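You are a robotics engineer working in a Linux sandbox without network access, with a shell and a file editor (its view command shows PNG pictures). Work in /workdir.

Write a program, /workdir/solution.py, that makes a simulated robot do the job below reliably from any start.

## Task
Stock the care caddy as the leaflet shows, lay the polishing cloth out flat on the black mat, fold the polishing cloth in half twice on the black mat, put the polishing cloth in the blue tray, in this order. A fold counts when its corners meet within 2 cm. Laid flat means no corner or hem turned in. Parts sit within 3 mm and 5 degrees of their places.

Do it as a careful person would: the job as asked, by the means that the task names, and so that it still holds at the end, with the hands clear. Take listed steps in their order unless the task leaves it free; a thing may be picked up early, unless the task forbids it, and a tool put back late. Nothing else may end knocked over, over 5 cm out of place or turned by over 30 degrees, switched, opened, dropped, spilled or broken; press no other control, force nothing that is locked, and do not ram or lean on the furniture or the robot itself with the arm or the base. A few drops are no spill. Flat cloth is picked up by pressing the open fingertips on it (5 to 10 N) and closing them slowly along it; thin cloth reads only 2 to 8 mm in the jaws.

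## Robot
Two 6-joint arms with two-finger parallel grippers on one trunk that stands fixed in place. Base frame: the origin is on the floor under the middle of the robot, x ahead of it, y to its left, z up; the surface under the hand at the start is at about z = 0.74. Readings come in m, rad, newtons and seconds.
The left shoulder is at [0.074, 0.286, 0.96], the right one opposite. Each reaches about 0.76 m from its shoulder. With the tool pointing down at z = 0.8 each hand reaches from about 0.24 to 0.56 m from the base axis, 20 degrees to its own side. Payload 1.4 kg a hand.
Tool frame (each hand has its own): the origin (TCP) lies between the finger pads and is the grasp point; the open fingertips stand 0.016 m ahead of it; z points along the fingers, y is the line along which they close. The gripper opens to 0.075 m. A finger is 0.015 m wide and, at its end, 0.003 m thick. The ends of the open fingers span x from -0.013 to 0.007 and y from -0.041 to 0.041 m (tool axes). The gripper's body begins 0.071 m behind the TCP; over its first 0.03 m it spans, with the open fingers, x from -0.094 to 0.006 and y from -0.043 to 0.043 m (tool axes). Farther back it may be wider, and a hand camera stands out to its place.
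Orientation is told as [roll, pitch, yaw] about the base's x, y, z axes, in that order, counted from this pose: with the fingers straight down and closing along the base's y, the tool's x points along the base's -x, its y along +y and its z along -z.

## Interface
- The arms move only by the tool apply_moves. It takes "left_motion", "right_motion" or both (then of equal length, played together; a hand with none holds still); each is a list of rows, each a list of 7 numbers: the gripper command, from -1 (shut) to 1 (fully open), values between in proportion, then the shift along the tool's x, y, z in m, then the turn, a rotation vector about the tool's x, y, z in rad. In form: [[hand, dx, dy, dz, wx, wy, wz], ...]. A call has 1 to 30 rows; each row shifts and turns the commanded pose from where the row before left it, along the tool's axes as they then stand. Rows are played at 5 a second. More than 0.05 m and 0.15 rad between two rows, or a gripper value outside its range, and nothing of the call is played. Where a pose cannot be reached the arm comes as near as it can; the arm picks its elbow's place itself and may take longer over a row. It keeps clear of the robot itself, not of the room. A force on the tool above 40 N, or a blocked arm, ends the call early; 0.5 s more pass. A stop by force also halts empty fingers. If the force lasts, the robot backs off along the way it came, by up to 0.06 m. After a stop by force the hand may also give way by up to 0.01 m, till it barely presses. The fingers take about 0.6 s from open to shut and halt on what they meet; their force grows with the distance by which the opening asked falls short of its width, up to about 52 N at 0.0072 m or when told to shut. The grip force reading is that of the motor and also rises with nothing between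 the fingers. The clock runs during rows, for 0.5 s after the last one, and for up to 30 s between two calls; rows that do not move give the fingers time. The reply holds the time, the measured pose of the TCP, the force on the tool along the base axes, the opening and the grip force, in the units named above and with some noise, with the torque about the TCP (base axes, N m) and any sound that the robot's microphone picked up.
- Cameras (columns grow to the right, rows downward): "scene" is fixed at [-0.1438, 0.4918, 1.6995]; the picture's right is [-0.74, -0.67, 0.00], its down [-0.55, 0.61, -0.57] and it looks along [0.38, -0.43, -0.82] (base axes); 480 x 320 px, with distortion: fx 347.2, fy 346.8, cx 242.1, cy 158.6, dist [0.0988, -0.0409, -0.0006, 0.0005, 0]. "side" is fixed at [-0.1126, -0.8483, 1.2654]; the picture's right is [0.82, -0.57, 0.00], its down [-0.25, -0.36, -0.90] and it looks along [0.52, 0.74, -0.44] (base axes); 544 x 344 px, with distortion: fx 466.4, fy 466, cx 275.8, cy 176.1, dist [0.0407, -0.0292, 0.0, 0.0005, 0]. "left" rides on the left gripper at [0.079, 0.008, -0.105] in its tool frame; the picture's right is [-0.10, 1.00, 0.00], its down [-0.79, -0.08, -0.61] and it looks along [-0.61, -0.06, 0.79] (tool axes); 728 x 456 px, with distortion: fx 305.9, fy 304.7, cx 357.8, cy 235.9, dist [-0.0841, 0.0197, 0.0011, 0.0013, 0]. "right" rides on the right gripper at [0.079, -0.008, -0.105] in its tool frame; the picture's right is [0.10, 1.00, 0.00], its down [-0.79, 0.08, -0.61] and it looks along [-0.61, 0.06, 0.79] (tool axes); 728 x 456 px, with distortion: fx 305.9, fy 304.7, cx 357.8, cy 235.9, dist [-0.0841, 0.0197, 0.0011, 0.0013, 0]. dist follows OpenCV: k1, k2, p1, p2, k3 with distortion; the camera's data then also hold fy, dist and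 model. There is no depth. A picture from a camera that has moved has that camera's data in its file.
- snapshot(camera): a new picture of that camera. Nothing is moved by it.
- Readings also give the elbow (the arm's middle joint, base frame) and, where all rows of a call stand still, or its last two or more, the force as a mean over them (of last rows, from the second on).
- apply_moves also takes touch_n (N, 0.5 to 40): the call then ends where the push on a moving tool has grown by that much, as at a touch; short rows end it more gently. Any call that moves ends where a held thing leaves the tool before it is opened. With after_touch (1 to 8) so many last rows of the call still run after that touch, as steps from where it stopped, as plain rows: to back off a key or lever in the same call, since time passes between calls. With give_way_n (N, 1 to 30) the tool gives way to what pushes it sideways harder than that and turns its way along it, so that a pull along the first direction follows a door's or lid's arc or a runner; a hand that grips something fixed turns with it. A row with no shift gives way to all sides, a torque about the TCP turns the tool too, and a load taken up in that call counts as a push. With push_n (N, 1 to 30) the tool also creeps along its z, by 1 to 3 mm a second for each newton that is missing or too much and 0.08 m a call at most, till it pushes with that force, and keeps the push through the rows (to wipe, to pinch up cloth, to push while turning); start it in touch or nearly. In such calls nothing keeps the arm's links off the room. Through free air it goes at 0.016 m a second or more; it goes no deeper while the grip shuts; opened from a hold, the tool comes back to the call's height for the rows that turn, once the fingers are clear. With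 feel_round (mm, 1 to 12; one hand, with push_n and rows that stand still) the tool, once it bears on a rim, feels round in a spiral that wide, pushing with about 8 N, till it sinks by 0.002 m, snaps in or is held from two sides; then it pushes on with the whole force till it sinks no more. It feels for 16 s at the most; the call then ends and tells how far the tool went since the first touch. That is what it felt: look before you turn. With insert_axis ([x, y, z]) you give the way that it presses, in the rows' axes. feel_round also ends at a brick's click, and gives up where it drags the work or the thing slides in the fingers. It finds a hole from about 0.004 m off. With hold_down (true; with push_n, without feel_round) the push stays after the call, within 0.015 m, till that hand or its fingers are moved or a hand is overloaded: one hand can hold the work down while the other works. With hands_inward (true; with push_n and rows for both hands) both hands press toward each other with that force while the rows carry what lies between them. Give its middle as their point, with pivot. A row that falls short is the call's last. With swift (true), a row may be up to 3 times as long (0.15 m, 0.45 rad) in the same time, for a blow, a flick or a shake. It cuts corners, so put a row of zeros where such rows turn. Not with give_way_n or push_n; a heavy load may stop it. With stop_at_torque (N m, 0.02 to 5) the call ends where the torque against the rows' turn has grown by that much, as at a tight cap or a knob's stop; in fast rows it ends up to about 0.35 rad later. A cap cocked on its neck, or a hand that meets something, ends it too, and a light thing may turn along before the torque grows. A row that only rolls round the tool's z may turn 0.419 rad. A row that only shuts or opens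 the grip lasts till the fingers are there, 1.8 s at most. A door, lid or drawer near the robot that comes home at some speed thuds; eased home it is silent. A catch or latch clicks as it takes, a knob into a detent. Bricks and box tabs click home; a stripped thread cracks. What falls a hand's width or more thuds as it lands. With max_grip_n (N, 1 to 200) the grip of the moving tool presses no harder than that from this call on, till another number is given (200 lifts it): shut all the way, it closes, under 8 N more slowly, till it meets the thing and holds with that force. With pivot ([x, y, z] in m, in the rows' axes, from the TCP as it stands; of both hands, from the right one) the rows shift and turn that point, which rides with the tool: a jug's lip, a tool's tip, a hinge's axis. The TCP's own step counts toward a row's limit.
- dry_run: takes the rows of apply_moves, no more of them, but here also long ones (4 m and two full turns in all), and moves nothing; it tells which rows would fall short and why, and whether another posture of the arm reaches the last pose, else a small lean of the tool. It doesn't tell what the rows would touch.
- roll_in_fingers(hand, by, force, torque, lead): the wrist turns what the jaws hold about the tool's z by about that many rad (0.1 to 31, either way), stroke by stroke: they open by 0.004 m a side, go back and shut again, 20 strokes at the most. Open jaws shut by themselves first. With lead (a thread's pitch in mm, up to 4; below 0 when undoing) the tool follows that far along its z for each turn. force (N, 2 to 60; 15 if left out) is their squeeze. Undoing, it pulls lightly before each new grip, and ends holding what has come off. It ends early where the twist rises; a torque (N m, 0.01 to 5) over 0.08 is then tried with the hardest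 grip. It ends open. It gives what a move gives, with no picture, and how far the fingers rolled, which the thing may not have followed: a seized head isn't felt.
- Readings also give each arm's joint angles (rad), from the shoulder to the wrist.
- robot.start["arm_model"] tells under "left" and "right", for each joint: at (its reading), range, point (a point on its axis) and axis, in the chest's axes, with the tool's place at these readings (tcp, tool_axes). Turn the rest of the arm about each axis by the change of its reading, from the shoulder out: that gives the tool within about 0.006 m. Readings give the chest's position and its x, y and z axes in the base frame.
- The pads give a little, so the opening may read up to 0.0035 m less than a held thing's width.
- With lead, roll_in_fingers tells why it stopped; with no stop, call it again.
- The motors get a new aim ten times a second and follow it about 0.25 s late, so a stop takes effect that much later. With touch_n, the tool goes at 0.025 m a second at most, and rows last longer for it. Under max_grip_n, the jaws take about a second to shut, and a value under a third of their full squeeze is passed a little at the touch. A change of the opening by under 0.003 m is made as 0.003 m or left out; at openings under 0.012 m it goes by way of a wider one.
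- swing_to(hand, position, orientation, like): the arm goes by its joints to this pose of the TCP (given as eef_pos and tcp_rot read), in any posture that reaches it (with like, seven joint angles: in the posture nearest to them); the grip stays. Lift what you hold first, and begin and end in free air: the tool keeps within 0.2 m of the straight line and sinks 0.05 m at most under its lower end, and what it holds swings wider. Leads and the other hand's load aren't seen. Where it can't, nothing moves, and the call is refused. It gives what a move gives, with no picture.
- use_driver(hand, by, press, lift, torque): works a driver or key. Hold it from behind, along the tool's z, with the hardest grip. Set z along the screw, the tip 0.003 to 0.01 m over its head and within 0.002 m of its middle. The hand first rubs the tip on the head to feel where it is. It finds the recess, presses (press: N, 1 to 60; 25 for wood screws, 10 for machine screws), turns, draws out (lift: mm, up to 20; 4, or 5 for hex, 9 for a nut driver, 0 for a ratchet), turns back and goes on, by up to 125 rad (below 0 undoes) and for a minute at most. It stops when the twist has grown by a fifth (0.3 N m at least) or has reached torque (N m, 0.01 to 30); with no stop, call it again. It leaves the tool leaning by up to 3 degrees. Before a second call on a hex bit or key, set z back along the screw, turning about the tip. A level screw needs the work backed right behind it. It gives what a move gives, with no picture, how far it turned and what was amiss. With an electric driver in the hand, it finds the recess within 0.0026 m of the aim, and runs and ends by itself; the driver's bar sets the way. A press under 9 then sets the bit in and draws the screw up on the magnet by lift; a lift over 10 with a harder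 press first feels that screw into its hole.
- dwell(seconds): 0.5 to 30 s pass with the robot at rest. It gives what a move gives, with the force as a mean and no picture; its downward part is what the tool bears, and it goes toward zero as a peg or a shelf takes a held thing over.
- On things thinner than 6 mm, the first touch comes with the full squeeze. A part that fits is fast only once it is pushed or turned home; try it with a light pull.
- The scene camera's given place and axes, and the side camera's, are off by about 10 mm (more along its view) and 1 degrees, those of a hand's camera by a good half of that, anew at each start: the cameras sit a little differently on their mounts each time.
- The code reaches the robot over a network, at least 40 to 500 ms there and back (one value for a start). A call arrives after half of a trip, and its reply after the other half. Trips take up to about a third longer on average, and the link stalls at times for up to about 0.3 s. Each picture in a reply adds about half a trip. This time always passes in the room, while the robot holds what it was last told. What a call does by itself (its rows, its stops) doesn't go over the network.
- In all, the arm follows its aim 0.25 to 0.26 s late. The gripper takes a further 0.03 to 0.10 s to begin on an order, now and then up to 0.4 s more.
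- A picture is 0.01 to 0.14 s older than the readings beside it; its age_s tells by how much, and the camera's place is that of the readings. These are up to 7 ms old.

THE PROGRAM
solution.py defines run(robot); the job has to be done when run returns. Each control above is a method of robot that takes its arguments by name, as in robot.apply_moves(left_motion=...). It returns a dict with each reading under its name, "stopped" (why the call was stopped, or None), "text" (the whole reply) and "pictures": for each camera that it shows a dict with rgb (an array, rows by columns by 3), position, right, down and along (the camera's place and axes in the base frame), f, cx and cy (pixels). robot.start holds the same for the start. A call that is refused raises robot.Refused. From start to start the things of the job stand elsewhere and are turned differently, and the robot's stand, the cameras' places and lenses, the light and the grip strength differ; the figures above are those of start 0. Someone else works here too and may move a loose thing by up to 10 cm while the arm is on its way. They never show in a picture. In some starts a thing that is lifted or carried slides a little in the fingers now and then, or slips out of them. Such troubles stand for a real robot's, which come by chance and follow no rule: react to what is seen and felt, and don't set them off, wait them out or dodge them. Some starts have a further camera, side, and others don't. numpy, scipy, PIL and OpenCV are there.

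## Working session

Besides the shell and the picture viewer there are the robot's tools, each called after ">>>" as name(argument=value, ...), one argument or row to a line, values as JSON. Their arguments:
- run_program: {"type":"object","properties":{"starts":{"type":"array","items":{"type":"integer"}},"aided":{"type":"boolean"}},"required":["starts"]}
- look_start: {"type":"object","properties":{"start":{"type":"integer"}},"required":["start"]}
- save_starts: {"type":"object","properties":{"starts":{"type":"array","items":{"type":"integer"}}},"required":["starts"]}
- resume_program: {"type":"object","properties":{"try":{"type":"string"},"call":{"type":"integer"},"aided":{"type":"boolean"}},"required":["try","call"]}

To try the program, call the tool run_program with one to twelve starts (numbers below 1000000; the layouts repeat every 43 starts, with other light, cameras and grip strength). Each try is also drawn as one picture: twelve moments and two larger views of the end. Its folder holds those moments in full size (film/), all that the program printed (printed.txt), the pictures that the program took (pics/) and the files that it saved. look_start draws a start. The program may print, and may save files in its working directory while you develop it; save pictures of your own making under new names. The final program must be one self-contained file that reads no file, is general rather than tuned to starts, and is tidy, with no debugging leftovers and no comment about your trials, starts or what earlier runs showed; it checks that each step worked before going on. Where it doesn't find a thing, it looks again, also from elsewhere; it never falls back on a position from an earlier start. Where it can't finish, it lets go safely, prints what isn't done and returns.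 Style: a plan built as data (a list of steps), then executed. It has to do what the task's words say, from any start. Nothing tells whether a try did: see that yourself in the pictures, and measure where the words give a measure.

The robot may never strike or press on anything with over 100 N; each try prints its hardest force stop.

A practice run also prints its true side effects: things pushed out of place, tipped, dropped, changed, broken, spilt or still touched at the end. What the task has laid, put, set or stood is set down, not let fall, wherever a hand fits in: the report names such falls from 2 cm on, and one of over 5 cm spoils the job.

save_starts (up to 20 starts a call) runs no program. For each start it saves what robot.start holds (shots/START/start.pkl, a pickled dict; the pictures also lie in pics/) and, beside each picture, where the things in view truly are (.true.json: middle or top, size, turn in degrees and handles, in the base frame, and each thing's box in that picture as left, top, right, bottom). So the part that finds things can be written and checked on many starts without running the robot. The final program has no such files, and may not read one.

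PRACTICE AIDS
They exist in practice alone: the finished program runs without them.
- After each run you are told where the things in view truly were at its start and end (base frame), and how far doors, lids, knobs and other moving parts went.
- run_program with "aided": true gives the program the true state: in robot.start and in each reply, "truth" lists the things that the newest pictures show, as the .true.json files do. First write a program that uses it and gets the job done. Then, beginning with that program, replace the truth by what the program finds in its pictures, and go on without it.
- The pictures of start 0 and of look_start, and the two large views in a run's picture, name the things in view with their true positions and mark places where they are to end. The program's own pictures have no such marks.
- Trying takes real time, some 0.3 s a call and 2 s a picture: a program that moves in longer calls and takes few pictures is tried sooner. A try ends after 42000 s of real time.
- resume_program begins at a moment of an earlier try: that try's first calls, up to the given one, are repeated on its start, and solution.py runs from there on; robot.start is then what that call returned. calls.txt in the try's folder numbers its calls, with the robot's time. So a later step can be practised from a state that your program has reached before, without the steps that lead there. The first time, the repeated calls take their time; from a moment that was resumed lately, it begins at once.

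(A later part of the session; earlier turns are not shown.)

```bash
cd /workdir && cat src/f_cell.py src/g_cloth_sight.py
```

```text
class Cell:
    """The robot in true coordinates: moves, pictures and the lie of the table."""

    def __init__(self, robot):
        self.rig = Rig(robot)
        self.hands = self.rig.hands
        self.calibration = Calibration(self.rig)
        self.arms = self.calibration.arms
        self.room = Room()
        self.mat = self.tray = self.caddy = None

    def pose(self, side):
        return self.arms[side].now()

    def tips(self, side):
        return tips_of(self.pose(side))

    def radial(self, side, point):
        return heading(np.asarray(point[:2]) - self.hands[side].arm.base[:2])

    def balls(self, side, poses, width):
        arm = self.hands[side].arm
        return arm_balls(arm, arm.solve(poses), width)

    def bulk(self, side, q, width):
        """The arm's balls both where it truly is and where the robot takes it to be, at one posture or several."""
        model = self.arms[side]
        q = np.atleast_2d(q)
        return arm_balls(model.arm, np.stack([q, q - model.bend(model.loads(q.mean(axis=0)), model.errors)]), width)

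    def bulk_at(self, side, poses, width):
        return self.bulk(side, self.hands[side].arm.solve(np.array(poses)), width)

    def room_at(self, side, poses, width, skip=()):
        """How much room the arm has at a pose, or at each of several; -1 where it cannot get there."""
        arm = self.hands[side].arm
        q = arm.solve(poses)
        return np.where(self.arms[side].allows(q), self.room.clearance(arm_balls(arm, q, width), skip), -1.0)

    def leaning(self, side, point, axes, least=0.0, width=0.0):
        """The pose with the fingertips at this point that leans out from these axes no more than it must."""
        leans = least + np.radians(np.arange(0, 86, 5))
        poses = with_tips_at(point, rot(np.outer(leans, level(self.radial(side, point) - math.pi / 2))) @ axes)
        fitting = np.flatnonzero(self.room_at(side, poses, width) > 0.004)
        return poses[fitting[0]] if len(fitting) else None

    def above(self, side, pose, height):
        """A pose drawn back from this one by that height, leaning out if the arm's reach asks for it."""
        back = -height * unit(pose[:3, 2] - UP)
        found = self.leaning(side, tips_of(pose) + back, pose[:3, :3])
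        return self.hands[side].arm.nearest(shifted(pose, back)) if found is None else found

    def stance(self, side, point, yaw=None, least=0.0):
        yaw = self.radial(side, point) if yaw is None else yaw
        pose = self.leaning(side, np.array(point, float), tool_axes(yaw), least)
        if pose is None:
            raise Hindered(f"the {side} hand cannot reach {np.round(point, 2)}")
        return pose

    def home(self, side):
        middle = 0.0 if self.mat is None else self.mat.place[1]
        return self.stance(side, [0.27, middle + self.hands[side].sign * 0.42, 0.98])

    def move(self, goals, grips=None, **options):
        """Moves the hands to true poses, or through lists of them. Returns why it stopped early, or None."""
        readings = {side: [self.arms[side].reading_for(pose) for pose in (goal if isinstance(goal, list) else [goal])]
                    for side, goal in goals.items()}
        return self.rig.go(readings, grips, **options)

    def can(self, ways, width):
        """Whether the robot itself would let the hands through these poses; a hand with none goes home."""
        paths = {}
        for side in SIDES:
            way = ways.get(side, [self.home(side)])
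            point = tips_of(way[0])
            way = [self.stance(side, [max(point[0], 0.28), point[1], max(point[2], 0.88)])] + way
            paths[side] = [(self.arms[side].reading_for(pose), grip_for(width)) for pose in way]
        return self.rig.foresee(paths)

    def shift(self, shifts, grips=None, **options):
        return self.rig.go({side: shifted(self.hands[side].goal, by) for side, by in shifts.items()}, grips, **options)

    def bend(self, side, changes, **options):
        """Turns joints by each of these changes in turn, leaving the others where friction holds them."""
        hand = self.hands[side]
        return self.rig.go({side: list(hand.arm.forward(hand.arm.solve(hand.goal) + np.array(changes)))}, **options)

    def ground(self, point):
        return MAT_Z if np.all(np.abs(apply(inverse(level_frame(self.mat.place)), point)[:2]) < MAT_HALF) else TABLE_Z

    def set_grips(self, grips, rows=1):
        paths = {}
        for side, grip in grips.items():
            hand = self.hands[side]
            paths[side] = [(hand.goal, g) for g in np.linspace(hand.grip, grip, rows + 1)[1:]]
        return self.rig.play(paths)

    def sweep(self, side, poses):
        """The arm's postures all along its way, by its joints, through these poses."""
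        q = self.hands[side].arm.solve(np.array(poses))
        return np.vstack([np.linspace(a, b, 12) for a, b in zip(q, q[1:])])

    def way(self, side, start, goal, width):
        """The shortest of a few ways between two poses that keeps clear of the room."""
        ways = [[goal]]
        for height in (0.86, 0.92, 0.98):
            up, over = [self.leaning(side, at_height(tips_of(pose), max(height, tips_of(pose)[2])), pose[:3, :3], width=width)
                        for pose in (start, goal)]
            ways += [[pose for pose in via if pose is not None] + [goal] for via in ([up], [over], [up, over])]
        ways.append(ways[-1][:1] + [self.home(side)] + ways[-1][1:])
        rooms = []
        for way in ways:
            room = self.room.clearance(arm_balls(self.hands[side].arm, self.sweep(side, [start] + way), width))
            if room.min() > min(0.02, room[0], room[-1]) - 0.002:
                return way
            rooms.append(room.min())
        return ways[int(np.argmax(rooms))]

    def schedule(self, goals, widths):
        """Stages, each a way for one hand or both, that take the hands to their goals clear of each other."""
        orders = [[goals]] + [[{side: goals[side]} for side in order] for order in (list(goals), list(goals)[::-1])]
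        for side in SIDES:
            orders.append([{side: self.home(side)}] + [{s: goals[s]} for s in (other_side(side), side) if s in goals])
        tried = []
        for order in orders:
            now, stages, room = {side: self.pose(side) for side in SIDES}, [], []
            for stage in order:
                ways = {side: self.way(side, now[side], goal, widths[side]) for side, goal in stage.items()}
                legs = max(len(way) for way in ways.values())
                ends = {**now, **stage}
                sweeps = [self.sweep(side, ([now[side]] + ways.get(side, []) + [ends[side]] * legs)[:legs + 1]) for side in SIDES]
                room += list(between(*[self.bulk(side, q, widths[side]) for side, q in zip(SIDES, sweeps)]).min(axis=0))
                now = ends
                stages.append(ways)
            if min(room) > min(0.015, room[0], room[-1]) - 0.002:
                return stages
            tried.append((min(room), stages))
        return max(tried, key=lambda t: t[0])[1]

    def travel(self, goals, widths=None, speed=0.25, rest=0):
        """Takes the hands through free air to these poses, with their fingers at these widths."""
        grips = {side: grip_for(width) for side, width in (widths or {}).items()}
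        for _ in range(3):
            spans = {side: max(hand.width, (widths or {}).get(side, 0.0)) for side, hand in self.hands.items()}
            for stage in self.schedule(goals, spans):
                if self.move(stage, grips, speed=speed, rest=rest, by_joints=True, persist=True):
                    self.shift({side: [0, hand.sign * 0.03, 0.02] for side, hand in self.hands.items()})
                    break
            if all(np.dot(gap(self.pose(side), goal), (1, 0.2)) < 0.03 for side, goal in goals.items()):
                return
        raise Hindered("a hand could not get to where it was sent")

    def withdraw(self):
        self.travel({side: self.home(side) for side in SIDES}, dict.fromkeys(SIDES, OPEN_WIDTH))

    def is_withdrawn(self):
        return all(gap(self.pose(side), self.home(side))[0] < 0.04 for side in SIDES)

    def look(self, side):
        view = self.arms[side].adopt(View(self.rig.picture(side)))
        other = other_side(side)
        view.hide_balls(*self.balls(other, self.pose(other), self.hands[other].width))
        view.hide_ledge(TRUNK_X + 0.006, TRUNK_Z)
        return view

    def look_at(self, side, point, back, height, yaw=0.0):
        """A picture taken with the open hand this far short of a point, at this height over the table."""
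        point = at_height(point, TABLE_Z + height) - back * level(yaw)
        with contextlib.suppress(Hindered):
            self.travel({side: self.stance(side, [max(point[0], 0.25), *point[1:]], yaw)}, {side: OPEN_WIDTH}, rest=1)
        return self.look(side)

    def learn(self, views, landmarks, reaches=(12, 6, 3)):
        """Fits the arms' errors anew, with what these pictures show of the landmarks."""
        for view in views:
            for landmark in landmarks:
                seen = sight(view, landmark, landmark.place, reaches, [0.01] * 3 + [0.02] * 3)
                if seen and seen[2] > 0.5:
                    self.calibration.note(view, landmark, *seen[:2], landmark.place)
        self.calibration.refit()
        for view in views:
            self.arms[view.side].settle(view)

    def find(self, kind, side, views, hidden=False):
        """The tray or the caddy, on this hand's side of the mat; looks from other places if these pictures do not show it."""
        centre = self.mat.place[:2] + [0.0, self.hands[side].sign * 0.34]
        stances = [(0.03, 0.28, 0.0), (0.1, 0.3, 0.5), (0.1, 0.3, -0.5), (-0.08, 0.24, 0.0)]
        while True:
            score, found = max([(0.0, None)] + [locate(view, kind, centre, 0.19, 30, hidden) for view in views], key=lambda f: f[0])
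            if score > 0.3:
                self.room.things[kind.name] = (Rim if kind is Tray else Block)(*found.box())
                return found
            if not stances:
                raise Trouble(f"the {kind.name} was not found")
            views, hidden = [self.look_at(side, centre, *stances.pop(0))], False

    def find_mat(self):
        views = [self.arms[side].adopt(View(self.rig.robot.start["pictures"][side])) for side in SIDES]
        for side in SIDES + (None,):
            score, place = max((match_rectangle(view, Mat, (0.42, 0.0), 0.25) for view in views), key=lambda m: m[0])
            if score > 0.9:
                self.mat = Mat(place)
                return views
            if side is None:
                raise Trouble("the black mat was not found")
            sign = self.hands[side].sign
            views.append(self.look_at(side, [0.4, sign * 0.12], 0.08, 0.3, -sign * 0.5))

    def survey(self):
        """Finds the mat, learns both arms' errors from views of it, and finds what stands round it."""
        views = self.find_mat()
        middle = self.mat.place
        for back, out, z, lean, turn in [(0.10, 0.20, 0.95, 0, -45), (0.12, 0.13, 1.06, 15, -10),
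                                         (0.16, 0.14, 0.93, 0, 30), (-0.02, 0.20, 0.95, 0, -55)]:
            goals = {}
            for side, hand in self.hands.items():
                point = [max(middle[0] - back, 0.27), middle[1] + hand.sign * out, z - 0.016]
                yaw = self.radial(side, point) + hand.sign * math.radians(turn)
                goals[side] = self.stance(side, point, yaw, math.radians(lean))
            self.travel(goals, rest=1)
            views += [self.look(side) for side in SIDES]
        for view in views:
            score, place = match_rectangle(view, Mat, middle, 0.06)
            seen = score > 0.9 and sight(view, self.mat, place, (25, 14, 8, 4, 3), [0.02] * 3 + [0.05] * 3)
            if seen and seen[2] > 0.5:
                self.calibration.note(view, self.mat, *seen[:2], place)
        self.learn(views, [])
        self.calibration.sightings.clear()
        self.learn(views, [self.mat])
        score, foot = match_leaflet(views, self.mat)
        if score < 0.4:
            score, foot = match_leaflet(views + [self.look_at("right", middle, 0.08, 0.3, 0.0)], self.mat)
        if score >= 0.4:
            sheet = frame(rot(foot[2] * UP) @ rot([0, 0.32, 0]), at_height(foot, TABLE_Z))
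            self.room.things["leaflet"] = Block(sheet @ frame(np.eye(3), [0.045, 0, 0.14]), (0.05, LEAFLET_WIDTH / 2 + 0.02, 0.15))
        for side, hand in self.hands.items():
            beside = frame(np.eye(3), [0.5, self.mat.place[1] + hand.sign * 0.79, 0.72])
            self.room.things[side + " bench"] = Block(beside, (0.4, 0.2, 0.1))
        self.tray = self.find(Tray, "left", views)
        self.caddy = self.find(Caddy, "right", views)


class Tip:
    """A pointed place on the cloth's outline, the way into the cloth from it, and the chance that it is a corner."""

    def __init__(self, point, inward, index, chance=1.0):
        self.point, self.inward, self.index, self.chance = point, inward, index, chance


class Footprint:
    """The cloth as seen from above, put together from pictures."""

    def __init__(self, views, centre, half, z, things=(), step=0.001, walls=()):
        self.grid, self.step = level_grid([*centre[:2], 0], (half, half), step, z), step
        lowest = np.full(self.grid.shape[:2], np.inf, np.float32)
        for view in views:
            pixels = view.project(self.grid)
            hidden = np.any([view.hidden] + [view.covered_by(thing.corners(), 4) for thing in things], axis=0)
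            seen = sample((~hidden).astype(np.float32), pixels) > 0.99
            lowest = np.where(seen, np.minimum(lowest, sample(view.cached(clothiness), pixels)), lowest)
        for wall in walls:
            lowest[wall.distance(self.grid) < 0] = 0
        self.known = np.isfinite(lowest)
        mask = cv2.morphologyEx((self.known & (lowest > 1)).astype(np.uint8), cv2.MORPH_OPEN, None)
        count, labels, stats, _ = cv2.connectedComponentsWithStats(mask)
        self.area, self.middle, self.outline, self.free = 0.0, np.array(centre), np.zeros((0, 3)), np.zeros(0, bool)
        if count > 1:
            self.mask = ndimage.binary_fill_holes(labels == 1 + np.argmax(stats[1:, cv2.CC_STAT_AREA]))
            self.area = self.mask.sum() * step ** 2
            self.middle = self.grid[self.mask].mean(axis=0)
            self.trace()

    def trace(self):
        """The outline, anticlockwise at even steps, and which of its points are truly the cloth's edge."""
        contour = max(cv2.findContours(self.mask.astype(np.uint8), cv2.RETR_EXTERNAL, cv2.CHAIN_APPROX_NONE)[0], key=len)[:, 0]
        free = ndimage.binary_erosion(self.known, iterations=3)[contour[:, 1], contour[:, 0]]
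        points = ndimage.gaussian_filter1d(self.grid[contour[:, 1], contour[:, 0]], 1.0, axis=0, mode="wrap")
        if np.cross(points - self.middle, np.roll(points, -1, axis=0) - self.middle)[:, 2].sum() < 0:
            points, free = points[::-1], free[::-1]
        run = np.r_[0, np.cumsum(np.linalg.norm(np.diff(points, axis=0, append=points[:1]), axis=1))]
        at = np.arange(0, run[-1], self.step)
        self.outline = np.column_stack([np.interp(at, run, np.r_[column, column[0]]) for column in points.T])
        self.free = np.interp(at, run, np.r_[free, free[0]]) > 0.99

    def at(self, index):
        return self.outline[index % len(self.outline)]

    def straight_run(self, index, way, tolerance=0.004):
        """For how many steps the outline runs straight on from a point."""
        best = 0
        for length in range(20, min(320, len(self.outline) // 2), 5):
            piece = self.at(index + way * np.arange(3, length))
            if np.ptp(piece @ np.cross(UP, unit(piece[-1] - piece[0]))) > tolerance + 0.02 * length * self.step:
                break
            best = length
        return best

    def tips(self, span=22, widest=2.3):
        if len(self.outline) < 6 * span:
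            return []
        back, ahead = (np.roll(self.outline, k, axis=0) - self.outline for k in (span, -span))
        angles = np.arctan2(np.cross(ahead, back)[:, 2], np.sum(ahead * back, axis=1)) % (2 * math.pi)
        sharpest = angles == ndimage.minimum_filter1d(angles, 2 * span + 1, mode="wrap")
        clear = ndimage.minimum_filter1d(self.free, span + 1, mode="wrap")
        found = []
        for i in np.flatnonzero(sharpest & clear & (angles < widest)):
            inward = unit(unit(back[i]) + unit(ahead[i]))
            index = i - 8 + np.argmin(self.at(i + np.arange(-8, 9)) @ inward)
            around = self.mask[np.linalg.norm(self.grid - self.at(index), axis=2) < 0.05].mean()
            odds = math.exp(3.8 - 15.5 * around - 2.6 * max(angles[i] - 1.7, 0) + 34 * self.area)
            found.append(Tip(self.at(index), inward, index, odds / (1 + odds)))
        return found

    def hem_chance(self, first, second):
        """The chance that two tips are the ends of one hem."""
        length, count = apart(first.point, second.point), len(self.outline)
        run = abs(wrap(first.index - second.index, count)) * self.step
        beside = (self.outline - first.point) @ np.cross(UP, unit(second.point - first.point))
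        odds = 4 * first.chance * second.chance * math.exp(
            -18 * min(beside.max(), -beside.min()) - 40 * max(run - 0.3, 0) - 10 * max(0.26 - length, 0) - 89 * max(length - 0.285, 0))
        return odds / (1 + odds)

    def corner(self, near, inward):
        """Where the two hems that run toward a place would meet, or None if they are not both in view."""
        offsets, meeting = self.outline[self.free] - near, np.array(near)
        hems = [rot(turn * UP) @ inward for turn in (math.pi / 4, -math.pi / 4)]
        for along, across in (hems, hems[::-1]):
            on_hem = (np.abs(offsets @ along - 0.065) < 0.03) & (np.abs(offsets @ across) < 0.03)
            if on_hem.sum() < 12:
                return None
            meeting += np.median(offsets[on_hem] @ across) * across
        return meeting

    def bluntness(self, near, inward, depth=0.01):
        """How much seems cut off the square corner near a place."""
        offsets = self.grid[self.mask] - near
        within = offsets[np.linalg.norm(offsets, axis=1) < 0.06] @ inward
        return np.sum(within < within.min() + depth) * self.step ** 2 / (2 * depth) - depth / 2 if len(within) else 0.06

    def outermost(self, near, outward, within=0.045):
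        """The point of the cloth's edge near a place that lies farthest in a direction, or None if it is not in view."""
        close = np.flatnonzero(np.linalg.norm((self.outline - near)[:, :2], axis=1) < within)
        index = close[np.argmax(self.outline[close] @ outward)] if len(close) else None
        return self.outline[index] if index is not None and self.free[index] and apart(self.outline[index], near) < within - 0.003 else None


class Quad:
    """The four straight sides that best fit a footprint; its corners go anticlockwise from the near right one."""

    def __init__(self, footprint):
        outline = footprint.outline
        box = cv2.boxPoints(cv2.minAreaRect((outline[:, :2] * 1000).astype(np.float32))) / 1000
        box = np.column_stack([box, outline[:4, 2]])
        box = box[np.argsort(heading(box - box.mean(axis=0)))]
        lines, self.dent = [], 0.0
        for start, end, last in zip(box, np.roll(box, -1, axis=0), np.roll(box, 1, axis=0)):
            along, across = [(outline - start) @ way / (way @ way) for way in (end - start, last - start)]
            on_side = (np.abs(along - 0.5) < 0.36) & (across < 0.5)
            slope, offset = np.polyfit(along[on_side], across[on_side], 1) if on_side.sum() > 10 else (0, 0)
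            lines.append(np.cross(*[at_height(start + s * (end - start) + (offset + slope * s) * (last - start), 1) for s in (0, 1)]))
            self.dent = max(self.dent, np.max((across - offset - slope * along)[on_side], initial=0) * apart(start, last))
        meetings = np.cross(lines, np.roll(lines, 1, axis=0))
        self.corners = np.array([at_height(point / point[2], box[0, 2]) for point in meetings])
        self.middle = self.corners.mean(axis=0)
        edges = np.roll(self.corners, -1, axis=0) - self.corners
        self.sides = np.linalg.norm(edges, axis=1)
        self.inwards = np.array([unit(unit(after) - unit(before)) for after, before in zip(edges, np.roll(edges, 1, axis=0))])
        self.missing = np.array([np.min((outline - corner) @ inward) for corner, inward in zip(self.corners, self.inwards)])
        self.blunt = np.array([footprint.bluntness(corner, inward) for corner, inward in zip(self.corners, self.inwards)])
        self.yaw = heading(edges[0] - edges[2] + np.cross(edges[1] - edges[3], UP))
        self.size = np.array([self.sides[::2].mean(), self.sides[1::2].mean()])
        self.box = np.array([apart(*box[:2]), apart(*box[1:3])])
        self.fill = footprint.area / self.box.prod()


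def clothiness(rgb):
    """Over 1 where the picture shows the yellow cloth."""
    yellow = yellowness(rgb)
    logs = log_colours(rgb)
    tint = np.median(np.append(yellow[(np.abs(yellow) < 0.25) & (np.abs(greenness(rgb)) < 0.1)], 0.0))
    glare = np.clip((np.exp(logs[..., :2].min(axis=2)) - 215) / 30, 0, 1)
    needed = 0.30 - 0.24 * glare
    return (np.minimum((yellow - tint) / needed, 3) * (logs[..., 0] > logs[..., 1] - 0.1)).astype(np.float32)
```

```bash
cd /workdir && cat src/h_cloth_hands.py src/l_folding.py
```

```text
class Grasp:
    """A place to pinch the cloth, the way into the cloth from there, and the tip that it was measured from."""

    def __init__(self, point, inward, tip=None):
        self.point, self.inward, self.tip = np.array(point, float), inward, tip


class Track:
    """One hand's way with the cloth: its poses from the pinch on, and how far it turns on the way."""

    def __init__(self, side, grasp, cost, poses, turn=0.0):
        self.side, self.grasp, self.cost, self.poses, self.turn = side, grasp, cost, poses, turn
        self.bulk = None

    def inward(self):
        return rot(self.turn * UP) @ self.grasp.inward


class ClothHands:
    """Finding the cloth, and pinching, sliding and releasing it."""

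    WIDTH, FORCE, DEPTH = 0.045, 7.0, 0.026

    def __init__(self, cell):
        self.cell, self.hands = cell, cell.hands
        self.seen = self.quad = None

    @property
    def middle(self):
        return at_height(self.cell.mat.place, MAT_Z)

    def on_ground(self, point):
        return at_height(point, self.cell.ground(point))

    def footprint(self, views, centre, half, step=0.001):
        things, walls = [[thing for name, thing in self.cell.room.things.items() if name in names] for names in ([*HOLES, "caddy"], ["leaflet"])]
        return Footprint(views, centre, half, self.cell.ground(centre) + 0.003, things, step, walls)

    def close_up(self, side, centre, half=0.1):
        return self.footprint([self.cell.look(side)], centre, half)

    @staticmethod
    def tip_in(cloth, near, outward, within=0.045):
        tip = cloth.outermost(near, outward, within)
        if tip is None:
            raise Hindered("the cloth is not where it was seen")
        return tip

    def view_of_mat(self, side):
        """A picture, set right by the mat's edges where it shows them."""
        view, mat = self.cell.look(side), self.cell.mat
        cloth = ndimage.binary_dilation(view.cached(clothiness) > 0.7, iterations=6)
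        seen = sight(view, mat, mat.place, (10, 5, 3), [0.008] * 3 + [0.015] * 3, cloth)
        if seen and seen[2] > 0.6:
            view.pose = view.tool @ nudge(seen[0]) @ view.mount
        return view

    def look_round(self, centre, views):
        """The cloth near this point, from as many more pictures as it takes to see all its edge."""
        side = "left" if centre[1] > self.middle[1] else "right"
        for back, yaw in [(0.16, -0.35), (0.13, 0.45), (0.05, -1.1), (0.05, 1.1)]:
            views = views + [self.cell.look_at(side, centre, back, 0.22, yaw)]
            cloth = self.footprint(views, centre, 0.26)
            if len(views) > 1 and cloth.free.all():
                break
        return cloth

    def find(self):
        """Looks for the cloth on the mat, and round the mat if it is not there."""
        cell, (x, y, _) = self.cell, self.middle
        with contextlib.suppress(Hindered):
            cell.travel({side: cell.stance(side, [max(x - 0.06, 0.27), y + hand.sign * 0.21, 1.06], -hand.sign * 0.9)
                         for side, hand in self.hands.items()}, dict.fromkeys(SIDES, OPEN_WIDTH), rest=1)
        views = [self.view_of_mat(side) for side in SIDES]
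        rough = self.footprint(views, self.middle, 0.56, 0.004)
        places = [rough.middle] * bool(rough.area > 0.006) + list(self.middle + [[0.12, 0.36, 0], [-0.1, 0.36, 0], [0, -0.3, 0], [-0.15, 0, 0]])
        for place in places:
            on_mat = cell.ground(place) == MAT_Z
            self.seen = self.footprint(views, place, 0.28)
            if not (on_mat and self.seen.area > 0.006 and self.seen.free.all()):
                self.seen = self.look_round(place, views * on_mat)
            if self.seen.area > 0.006:
                self.quad = Quad(self.seen)
                return
        raise Trouble("the polishing cloth was not found")

    def on_mat(self):
        return bool(np.all(np.abs(apply(inverse(level_frame(self.cell.mat.place)), self.seen.outline)[:, :2]) < MAT_HALF))

    def holds(self, side):
        return self.hands[side].grip < -0.9 and 0.0005 < self.hands[side].width < 0.03

    def on_table(self, side, point, yaws, width):
        """For each yaw, the least lean (nan if there is none) at which both fingertips can stand on this point."""
        leans = np.radians([0, 8, 16, -8, 24, 32, -16, 40])
        poses = with_tips_at(point, tool_axes(np.asarray(yaws, float)[:, None], leans))
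        fitting = (self.cell.room_at(side, poses, width + 0.005) > 0.002) & (self.cell.room_at(side, raised(poses, 0.025), width) > 0.002)
        return np.where(fitting.any(axis=1), leans[fitting.argmax(axis=1)], np.nan)

    def options(self, side, point, ridge, width=WIDTH):
        """Ways to set the fingers on a point, as (cost, yaw, lean); best with the ridge between them along that heading."""
        radial = self.cell.radial(side, point)
        yaws = radial + wrap(ridge - radial + np.radians(np.arange(0, 360, 15)))
        return sorted((0.5 * abs(wrap(yaw - ridge, math.pi)) + 0.8 * abs(lean) + 0.1 * abs(yaw - radial), yaw, lean)
                      for yaw, lean in zip(yaws, self.on_table(side, point, yaws, width)) if np.isfinite(lean))

    def along(self, side, stations, yaw, lean, turn):
        """Poses through stations (point, share of the turn done); the last stands on the table. None if out of reach."""
        poses = []
        for point, share in stations[:-1]:
            poses.append(self.cell.leaning(side, point, tool_axes(yaw + share * turn, lean * max(0.0, 1 - 2 * share))))
            if poses[-1] is None:
                return None
        end = stations[-1][0]
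        last = self.on_table(side, end, [yaw + turn], 0.03)[0]
        if np.isfinite(last):
            return poses + [with_tips_at(end, tool_axes(yaw + turn, last))]
        last = self.cell.leaning(side, end + 0.008 * UP, tool_axes(yaw + turn), width=0.03)
        return None if last is None else poses + [last]

    def track(self, side, grasp, option, stations, turn=0.0):
        cost, yaw, lean = option
        poses = self.along(side, stations, yaw, lean, turn) if stations else []
        if poses is None:
            return None
        poses = [with_tips_at(grasp.point, tool_axes(yaw, lean))] + poses
        return Track(side, grasp, cost + 0.8 * math.acos(min(1.0, -poses[-1][2, 2])) + 3 * abs(poses[-1][2, 1]), poses, turn)

    def teams(self, tracks, count=3):
        """The cheapest few choices (cost, a track for each hand that has any) in which the arms keep clear of each other."""
        waiting = {side: [Track(side, None, 0.0, [self.cell.home(side)])] for side in SIDES if side not in tracks}
        pairs = itertools.product(*[filter(None, {**tracks, **waiting}[side]) for side in SIDES])
        found = []
        for pair in sorted(pairs, key=lambda pair: pair[0].cost + pair[1].cost):
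            for track in pair:
                track.bulk = track.bulk or self.cell.bulk_at(track.side, track.poses, self.WIDTH)
            if between(pair[0].bulk, pair[1].bulk).min() > 0.012:
                found.append((pair[0].cost + pair[1].cost, [track for track in pair if track.grasp]))
                if len(found) == count:
                    break
        return found

    def pick(self, teams, width=WIDTH):
        """The cheapest of these teams that the robot itself lets through."""
        for _, team in sorted(teams, key=lambda team: team[0])[:8]:
            closer = {track.side: [0, -0.015 * self.hands[track.side].sign * (len(team) - 1), 0] for track in team}
            if self.cell.can({track.side: [shifted(track.poses[0], closer[track.side])] + track.poses for track in team}, width):
                return team
        raise Hindered("the hands cannot get at the cloth there")

    def hover(self, poses, width, height=0.065):
        """Brings the fingers over these poses at that width; a hand with none goes home."""
        cell = self.cell
        goals = {side: cell.above(side, poses[side], height) if side in poses else cell.home(side) for side in SIDES}
        cell.travel(goals, dict.fromkeys(poses, width), rest=1)

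    def approach(self, poses):
        """Brings the fingertips exactly over these poses, close above the cloth."""
        self.cell.move({side: [raised(pose, 0.018), raised(pose, 0.009)] for side, pose in poses.items()}, speed=0.12, rest=1)
        self.cell.rig.trim(list(poses))

    def press(self, poses, force):
        """Sets the fingertips down at these poses, and leans on them with about this force."""
        self.approach(poses)
        self.cell.move(poses, speed=0.12, rest=2)
        excess = {side: self.hands[side].force[2] - force for side in poses}
        self.cell.shift({side: np.clip(over / (1200 if over > 0 else 450), -0.012, 0.012) * UP for side, over in excess.items()}, rest=1)

    def touch(self, poses, force):
        """Lets the shut fingertips creep down at these poses till they bear on the cloth."""
        self.approach(poses)
        self.cell.move({side: raised(pose, 0.002) for side, pose in poses.items()}, speed=0.12)
        self.cell.rig.play({side: [(self.hands[side].goal, -1.0)] * 4 for side in poses}, push_n=force)

    def pinch(self, poses, width=WIDTH, force=FORCE, lift=0.04):
        """Presses the open fingertips on the cloth, closes them and lifts a little. Returns the hands that hold it."""
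        cell, hands = self.cell, {side: self.hands[side] for side in poses}
        self.press(poses, force)
        grips = [grip_for(w) for w in np.linspace(width, 0.006, round(width / 0.009))] + [-1.0]
        for _ in range(2):
            if not cell.rig.play({side: [(hand.goal, grip) for grip in grips if grip <= max(hand.grip, -1.0)] for side, hand in hands.items()}):
                break
        cell.move({side: cell.above(side, pose, lift) for side, pose in poses.items()}, dict.fromkeys(poses, -1.0), speed=0.12, persist=True)
        return [side for side in poses if self.holds(side)]

    def carry(self, ways, speed=0.13):
        """Takes the hands through these poses, and on past any that they cannot quite reach."""
        while self.cell.move(ways, speed=speed, persist=True) and self.cell.rig.legs_left:
            ways = {side: way[-self.cell.rig.legs_left:] for side, way in ways.items()}

    def lower(self, sides):
        """Brings those of these hands that hold the cloth in the air over the mat, and down."""
        cell, ways = self.cell, {}
        for side in sides:
            point = cell.tips(side)
            if self.holds(side) and point[2] > MAT_Z + 0.03:
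                spot = np.clip(point, np.maximum(self.middle - 0.16, [0.3, -1, 0]), self.middle + 0.16)
                ways[side] = [cell.stance(side, at_height(spot, z), heading(cell.pose(side)[:3, 1]) - math.pi / 2) for z in (point[2], MAT_Z + 0.008)]
        if ways:
            self.carry(ways)

    def lift_off(self, sides):
        self.cell.move({side: self.cell.above(side, self.cell.pose(side), 0.06) for side in sides}, persist=True)

    def let_go(self, inwards, width=WIDTH, wipe=0.0):
        """Opens the fingers on the table, the inner one staying where it is; wipes outward by so much, and lifts them."""
        cell, paths = self.cell, {}
        self.lower(inwards)
        for side, inward in inwards.items():
            closing = cell.pose(side)[:3, 1] * [1, 1, 0]
            away = -width / 2 * (closing @ inward) * closing
            paths[side] = [(shifted(self.hands[side].goal, share * away), grip_for(share * width)) for share in (0.25, 0.5, 0.75, 1, 1)]
        if cell.rig.play(paths):
            cell.set_grips(dict.fromkeys(inwards, grip_for(width)), 3)
        if wipe:
            cell.shift({side: 0.006 * UP - wipe * inward for side, inward in inwards.items()}, speed=0.06)
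        self.lift_off(inwards)

    def put_down(self):
        """Lowers whatever the hands hold to the mat, and opens them."""
        holding = [side for side in SIDES if self.holds(side)]
        if holding:
            self.let_go(dict.fromkeys(holding, np.zeros(3)))

    def strokes(self, side, start, end, yaw=None):
        """Tracks on which the shut fingertips slide along the table from start to end, best at this yaw."""
        far = max((start, end), key=lambda point: apart(point, self.hands[side].arm.base))
        tracks = [Track(side, Grasp(start, unit(start - end)), cost, [with_tips_at(point, tool_axes(yaw, lean)) for point in (start, end)])
                  for cost, yaw, lean in self.options(side, far, self.cell.radial(side, far) if yaw is None else yaw, 0.01)[:9]]
        return [track for track in tracks if self.cell.room_at(side, np.array(track.poses), 0.01).min() > 0.002]

    def slide(self, team, force=4.0):
        """Presses the shut fingertips on the cloth and draws it along their tracks."""
        self.hover({track.side: track.poses[0] for track in team}, 0.0, 0.035)
        self.touch({track.side: track.poses[0] for track in team}, force)
        self.cell.shift({track.side: (track.poses[1] - track.poses[0])[:3, 3] for track in team}, speed=0.06, push_n=force)
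        self.lift_off([track.side for track in team])

    def drag(self, sides, start, by):
        """One of these hands draws the cloth along from a point."""
        start = at_height(start, MAT_Z)
        self.slide(self.pick([team for side in sides for team in self.teams({side: self.strokes(side, start, start + by)})], 0.0))


class Folding(Spreading):
    """Folding the flat cloth twice, each time by lifting its middle line and laying it down doubled, and putting it away."""

    # The way of the fingers as they lay a doubled cloth down, as (distance before the end, height).
    FIRST_LAYING = [(0.21, 0.185), (0.205, 0.135), (0.19, 0.115), (0.13, 0.105), (0.07, 0.06), (0.03, 0.025), (0.008, 0.012), (0, 0.004)]
    SECOND_LAYING = [(0.195, 0.15), (0.19, 0.105), (0.175, 0.09), (0.13, 0.075), (0.085, 0.045), (0.06, 0.025), (0.008, 0.016), (0, 0.008)]

    def is_halved(self):
        quad = self.quad
        return self.on_mat() and quad.fill > 0.95 and 0.135 < quad.box.min() < 0.156 and 0.275 < quad.size[1] < 0.3

    def is_bundle(self):
        """Whether the cloth has about the shape that two folds give it."""
        return 0.015 < self.seen.area < 0.024 and self.quad.fill > 0.78 and self.quad.box.max() < 0.18

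    def is_quartered(self):
        return self.is_bundle() and self.on_mat() and self.quad.fill > 0.92 and self.quad.box.max() < 0.153

    def in_tray_axes(self, points):
        return apply(inverse(level_frame(self.cell.tray.place)), points)[..., :2]

    def is_over_tray(self):
        return self.is_bundle() and np.abs(self.in_tray_axes(self.seen.middle)).max() < 0.07

    def is_in_tray(self):
        return self.is_bundle() and np.abs(self.in_tray_axes(self.seen.outline)).max() < Tray.half[0] + 0.003

    def hem_middle(self, side, ends):
        """The middle of the hem between these two corners, from a close picture."""
        quad = self.quad
        cloth = self.close_up(side, quad.middle, 0.24)
        tips = [self.tip_in(cloth, quad.corners[i], -quad.inwards[i]) for i in ends]
        meetings = [cloth.corner(tip, quad.inwards[i]) for tip, i in zip(tips, ends)]
        corners = np.array([tip if meeting is None else meeting for tip, meeting in zip(tips, meetings)])
        say('   hem', side, I(corners - quad.corners[ends]), I(np.array(tips) - corners), I(apart(*corners)))
        across = np.cross(UP, unit(corners[1] - corners[0]))
        beside = cloth.outline[np.linalg.norm(cloth.outline - corners.mean(axis=0), axis=1) < 0.03] - corners.mean(axis=0)
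        return corners.mean(axis=0) + (np.median(beside @ across) if len(beside) else 0.0) * across

    def fold_once(self):
        """Both hands lift the cloth by the middles of its side hems, and lay it down with the fold away from the robot."""
        quad = self.quad
        ahead, left = level(quad.yaw), level(quad.yaw + math.pi / 2)
        ends = {"left": [2, 3], "right": [0, 1]}
        hems = {side: quad.corners[ends[side]].mean(axis=0) for side in SIDES}
        end = np.array([max(self.middle[0], 0.42), self.best_place()[1], MAT_Z])
        tracks = {}
        for side, hand in self.hands.items():
            grasp = Grasp(at_height(hems[side] - 0.014 * hand.sign * left, MAT_Z), -ahead)
            aside = hand.sign * (apart(grasp.point, quad.middle) + 0.004)
            stations = [(grasp.point + rise * UP, 0.0) for rise in (0.07, 0.13, 0.185)]
            stations += [(end + [-back, aside, rise], 1.0) for back, rise in self.FIRST_LAYING]
            tracks[side] = [self.track(side, grasp, (cost + 3 * abs(wrap(yaw - heading(left), math.pi)) + 2 * (hand.sign * math.sin(yaw) > 0), yaw, lean),
                                       stations, -quad.yaw) for cost, yaw, lean in self.options(side, grasp.point, heading(left))]
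        team = self.pick(self.teams(tracks, 6))
        self.hover({track.side: track.poses[0] for track in team}, self.WIDTH, 0.11)
        for track in team:
            off = (self.hem_middle(track.side, ends[track.side]) - hems[track.side]) * [1, 1, 0]
            track.poses = [shifted(pose, off) for pose in track.poses]
        if len(self.pinch({track.side: track.poses[0] for track in team}, lift=0.03)) < 2:
            raise Hindered("the cloth did not come up in the fingers")
        self.carry({track.side: track.poses[1:] for track in team})
        self.let_go({track.side: track.inward() for track in team}, wipe=0.025)

    def across_strip(self, side, depth):
        """From a close picture, the point on the halved cloth's middle line this far in from its open edge, and that line."""
        cloth = self.close_up(side, self.quad.middle, 0.24)
        corners = np.array([self.tip_in(cloth, self.quad.middle, -self.quad.inwards[i], 0.2) for i in (0, 3)])
        say('   strip', I(corners - self.quad.corners[[0, 3]]), I(apart(*corners)))
        ahead = np.cross(unit(corners[1] - corners[0]), UP)
        edge = cloth.outline[np.abs((cloth.outline - corners.mean(axis=0)) @ np.cross(UP, ahead)) < 0.03]
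        return at_height(corners.mean(axis=0) + (np.min((edge - corners.mean(axis=0)) @ ahead) + depth) * ahead, MAT_Z), ahead

    def second_fold(self, sides, point, ahead, width):
        """The track on which one of these hands lifts the halved cloth by this point and lays it down doubled."""
        end = np.array([point[0], self.middle[1] + 0.1, MAT_Z])
        stations = [(point + rise * UP, 0.0) for rise in (0.06, 0.11, 0.15)] + [(end + [0, -back, rise], 1.0) for back, rise in self.SECOND_LAYING]
        teams = []
        for side in sides:
            options = [option for option in self.options(side, point, heading(ahead), width) if abs(wrap(option[1] - heading(ahead), math.pi)) < 0.01]
            teams += self.teams({side: [self.track(side, Grasp(point, -np.cross(UP, ahead)), option, stations, -heading(ahead)) for option in options]})
        return self.pick(teams, width)[0]

    def fold_again(self):
        """One hand raises a ridge of both layers across the middle, takes that, and lays the cloth down with the fold to the left."""
        cell, quad = self.cell, self.quad
        depth = quad.size[0] - 0.012
        track = self.second_fold(SIDES, at_height(quad.middle, MAT_Z), level(quad.yaw), 0.05)
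        side = track.side
        lookout = shifted(track.poses[0], -0.045 * level(quad.yaw))
        self.hover({side: lookout}, OPEN_WIDTH, 0.12)
        point, ahead = self.across_strip(side, depth)
        lean = self.on_table(side, point, [heading(ahead)], OPEN_WIDTH)[0]
        if not np.isfinite(lean):
            raise Hindered("the hand cannot get at the fold")
        pose = with_tips_at(point, tool_axes(heading(ahead), lean))
        cell.move({side: cell.above(side, pose, 0.04)})
        if not self.pinch({side: pose}, OPEN_WIDTH):
            raise Hindered("the cloth did not come up in the fingers")
        cell.move({side: raised(pose, 0.02)}, persist=True)
        cell.set_grips({side: grip_for(0.04)}, 3)
        cell.move({side: [cell.above(side, pose, 0.1), cell.above(side, lookout, 0.12)]}, {side: grip_for(0.05)}, rest=1)
        track = self.second_fold([side], *self.across_strip(side, 0.07), 0.05)
        cell.move({side: cell.above(side, track.poses[0], 0.06)})
        if not self.pinch({side: track.poses[0]}, 0.05, 3.0, 0.03):
            raise Hindered("the cloth did not come up in the fingers")
        say('  jaw', self.hands[side].width)
        self.carry({side: track.poses[1:]})
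        self.let_go({side: track.inward()}, wipe=0.025)

    def square_up(self, width=0.07):
        """Closes the fingers part way on the stack of corners from both sides, which pushes the layers into line."""
        corner, inward = self.quad.corners[0], self.quad.inwards[0]
        cell, point = self.cell, at_height(corner + 0.017 * inward, MAT_Z)
        teams = [team for side in SIDES for team in self.teams(
            {side: [self.track(side, Grasp(point, inward), option, []) for option in self.options(side, point, heading(inward), width)
                    if abs(wrap(option[1] - heading(inward), math.pi)) < 0.3]})]
        track, = self.pick(teams, width)
        self.hover({track.side: track.poses[0]}, width)
        tip = self.tip_in(self.close_up(track.side, corner), corner, -inward)
        self.press({track.side: shifted(track.poses[0], (tip - corner) * [1, 1, 0] - 0.003 * inward)}, 6.0)
        cell.set_grips({track.side: grip_for(0.016)}, round(width / 0.009))
        cell.set_grips({track.side: grip_for(0.045)}, 3)
        self.lift_off([track.side])

    def find_tray(self):
        view = self.cell.look_at("left", self.cell.tray.place, 0.04, 0.26)
        self.cell.tray = self.cell.find(Tray, "left", [view], ndimage.binary_dilation(view.cached(clothiness) > 0.7, iterations=4))
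        return view

    def find_in_tray(self):
        view = self.find_tray()
        self.seen = self.look_round(at_height(self.cell.tray.place, MAT_Z), [view])
        if self.seen.area < 0.006 or not self.seen.free.all():
            return self.find()
        self.quad = Quad(self.seen)

    def centre_in_tray(self):
        middle = at_height(self.cell.tray.place, MAT_Z)
        off = (self.seen.middle - middle) * [1, 1, 0]
        self.drag(["left"], self.seen.middle - 0.035 * unit(off), -off)

    def put_away(self):
        """The left hand takes the folded cloth by the corner where both folds meet, and draws it over the rim into the tray."""
        cell, side, quad = self.cell, "left", self.quad
        self.find_tray()
        corner, outward = quad.corners[2], -quad.inwards[2]
        grasp, way = Grasp(at_height(corner - 0.026 * outward, MAT_Z), -outward), level(wrap(cell.tray.place[2], math.pi / 2) + math.pi / 4)
        end = at_height(cell.tray.place, MAT_Z) + 0.073 * way + 0.012 * np.cross(UP, way)
        stations = [(grasp.point + share * (end - 0.09 * way - grasp.point) + rise * UP, share)
                    for share, rise in ((0.15, 0.05), (0.6, 0.055), (1.0, 0.055))]
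        stations += [(end - back * way + rise * UP, 1.0) for back, rise in ((0.04, 0.04), (0.005, 0.025), (0.0, 0.008))]
        track, = self.pick(self.teams({side: [self.track(side, grasp, option, stations, wrap(heading(way) - heading(outward)))
                                              for option in self.options(side, grasp.point, heading(outward), 0.06)[:8]]}), 0.03)
        self.hover({side: track.poses[0]}, 0.06)
        tip = self.tip_in(self.close_up(side, corner), corner, outward)
        if not self.pinch({side: shifted(track.poses[0], (tip + 0.004 * outward - corner) * [1, 1, 0])}, 0.06, 6.0, 0.025):
            raise Hindered("the cloth did not come up in the fingers")
        self.carry({side: track.poses[1:]})
        self.let_go({side: np.zeros(3)}, 0.03)
```

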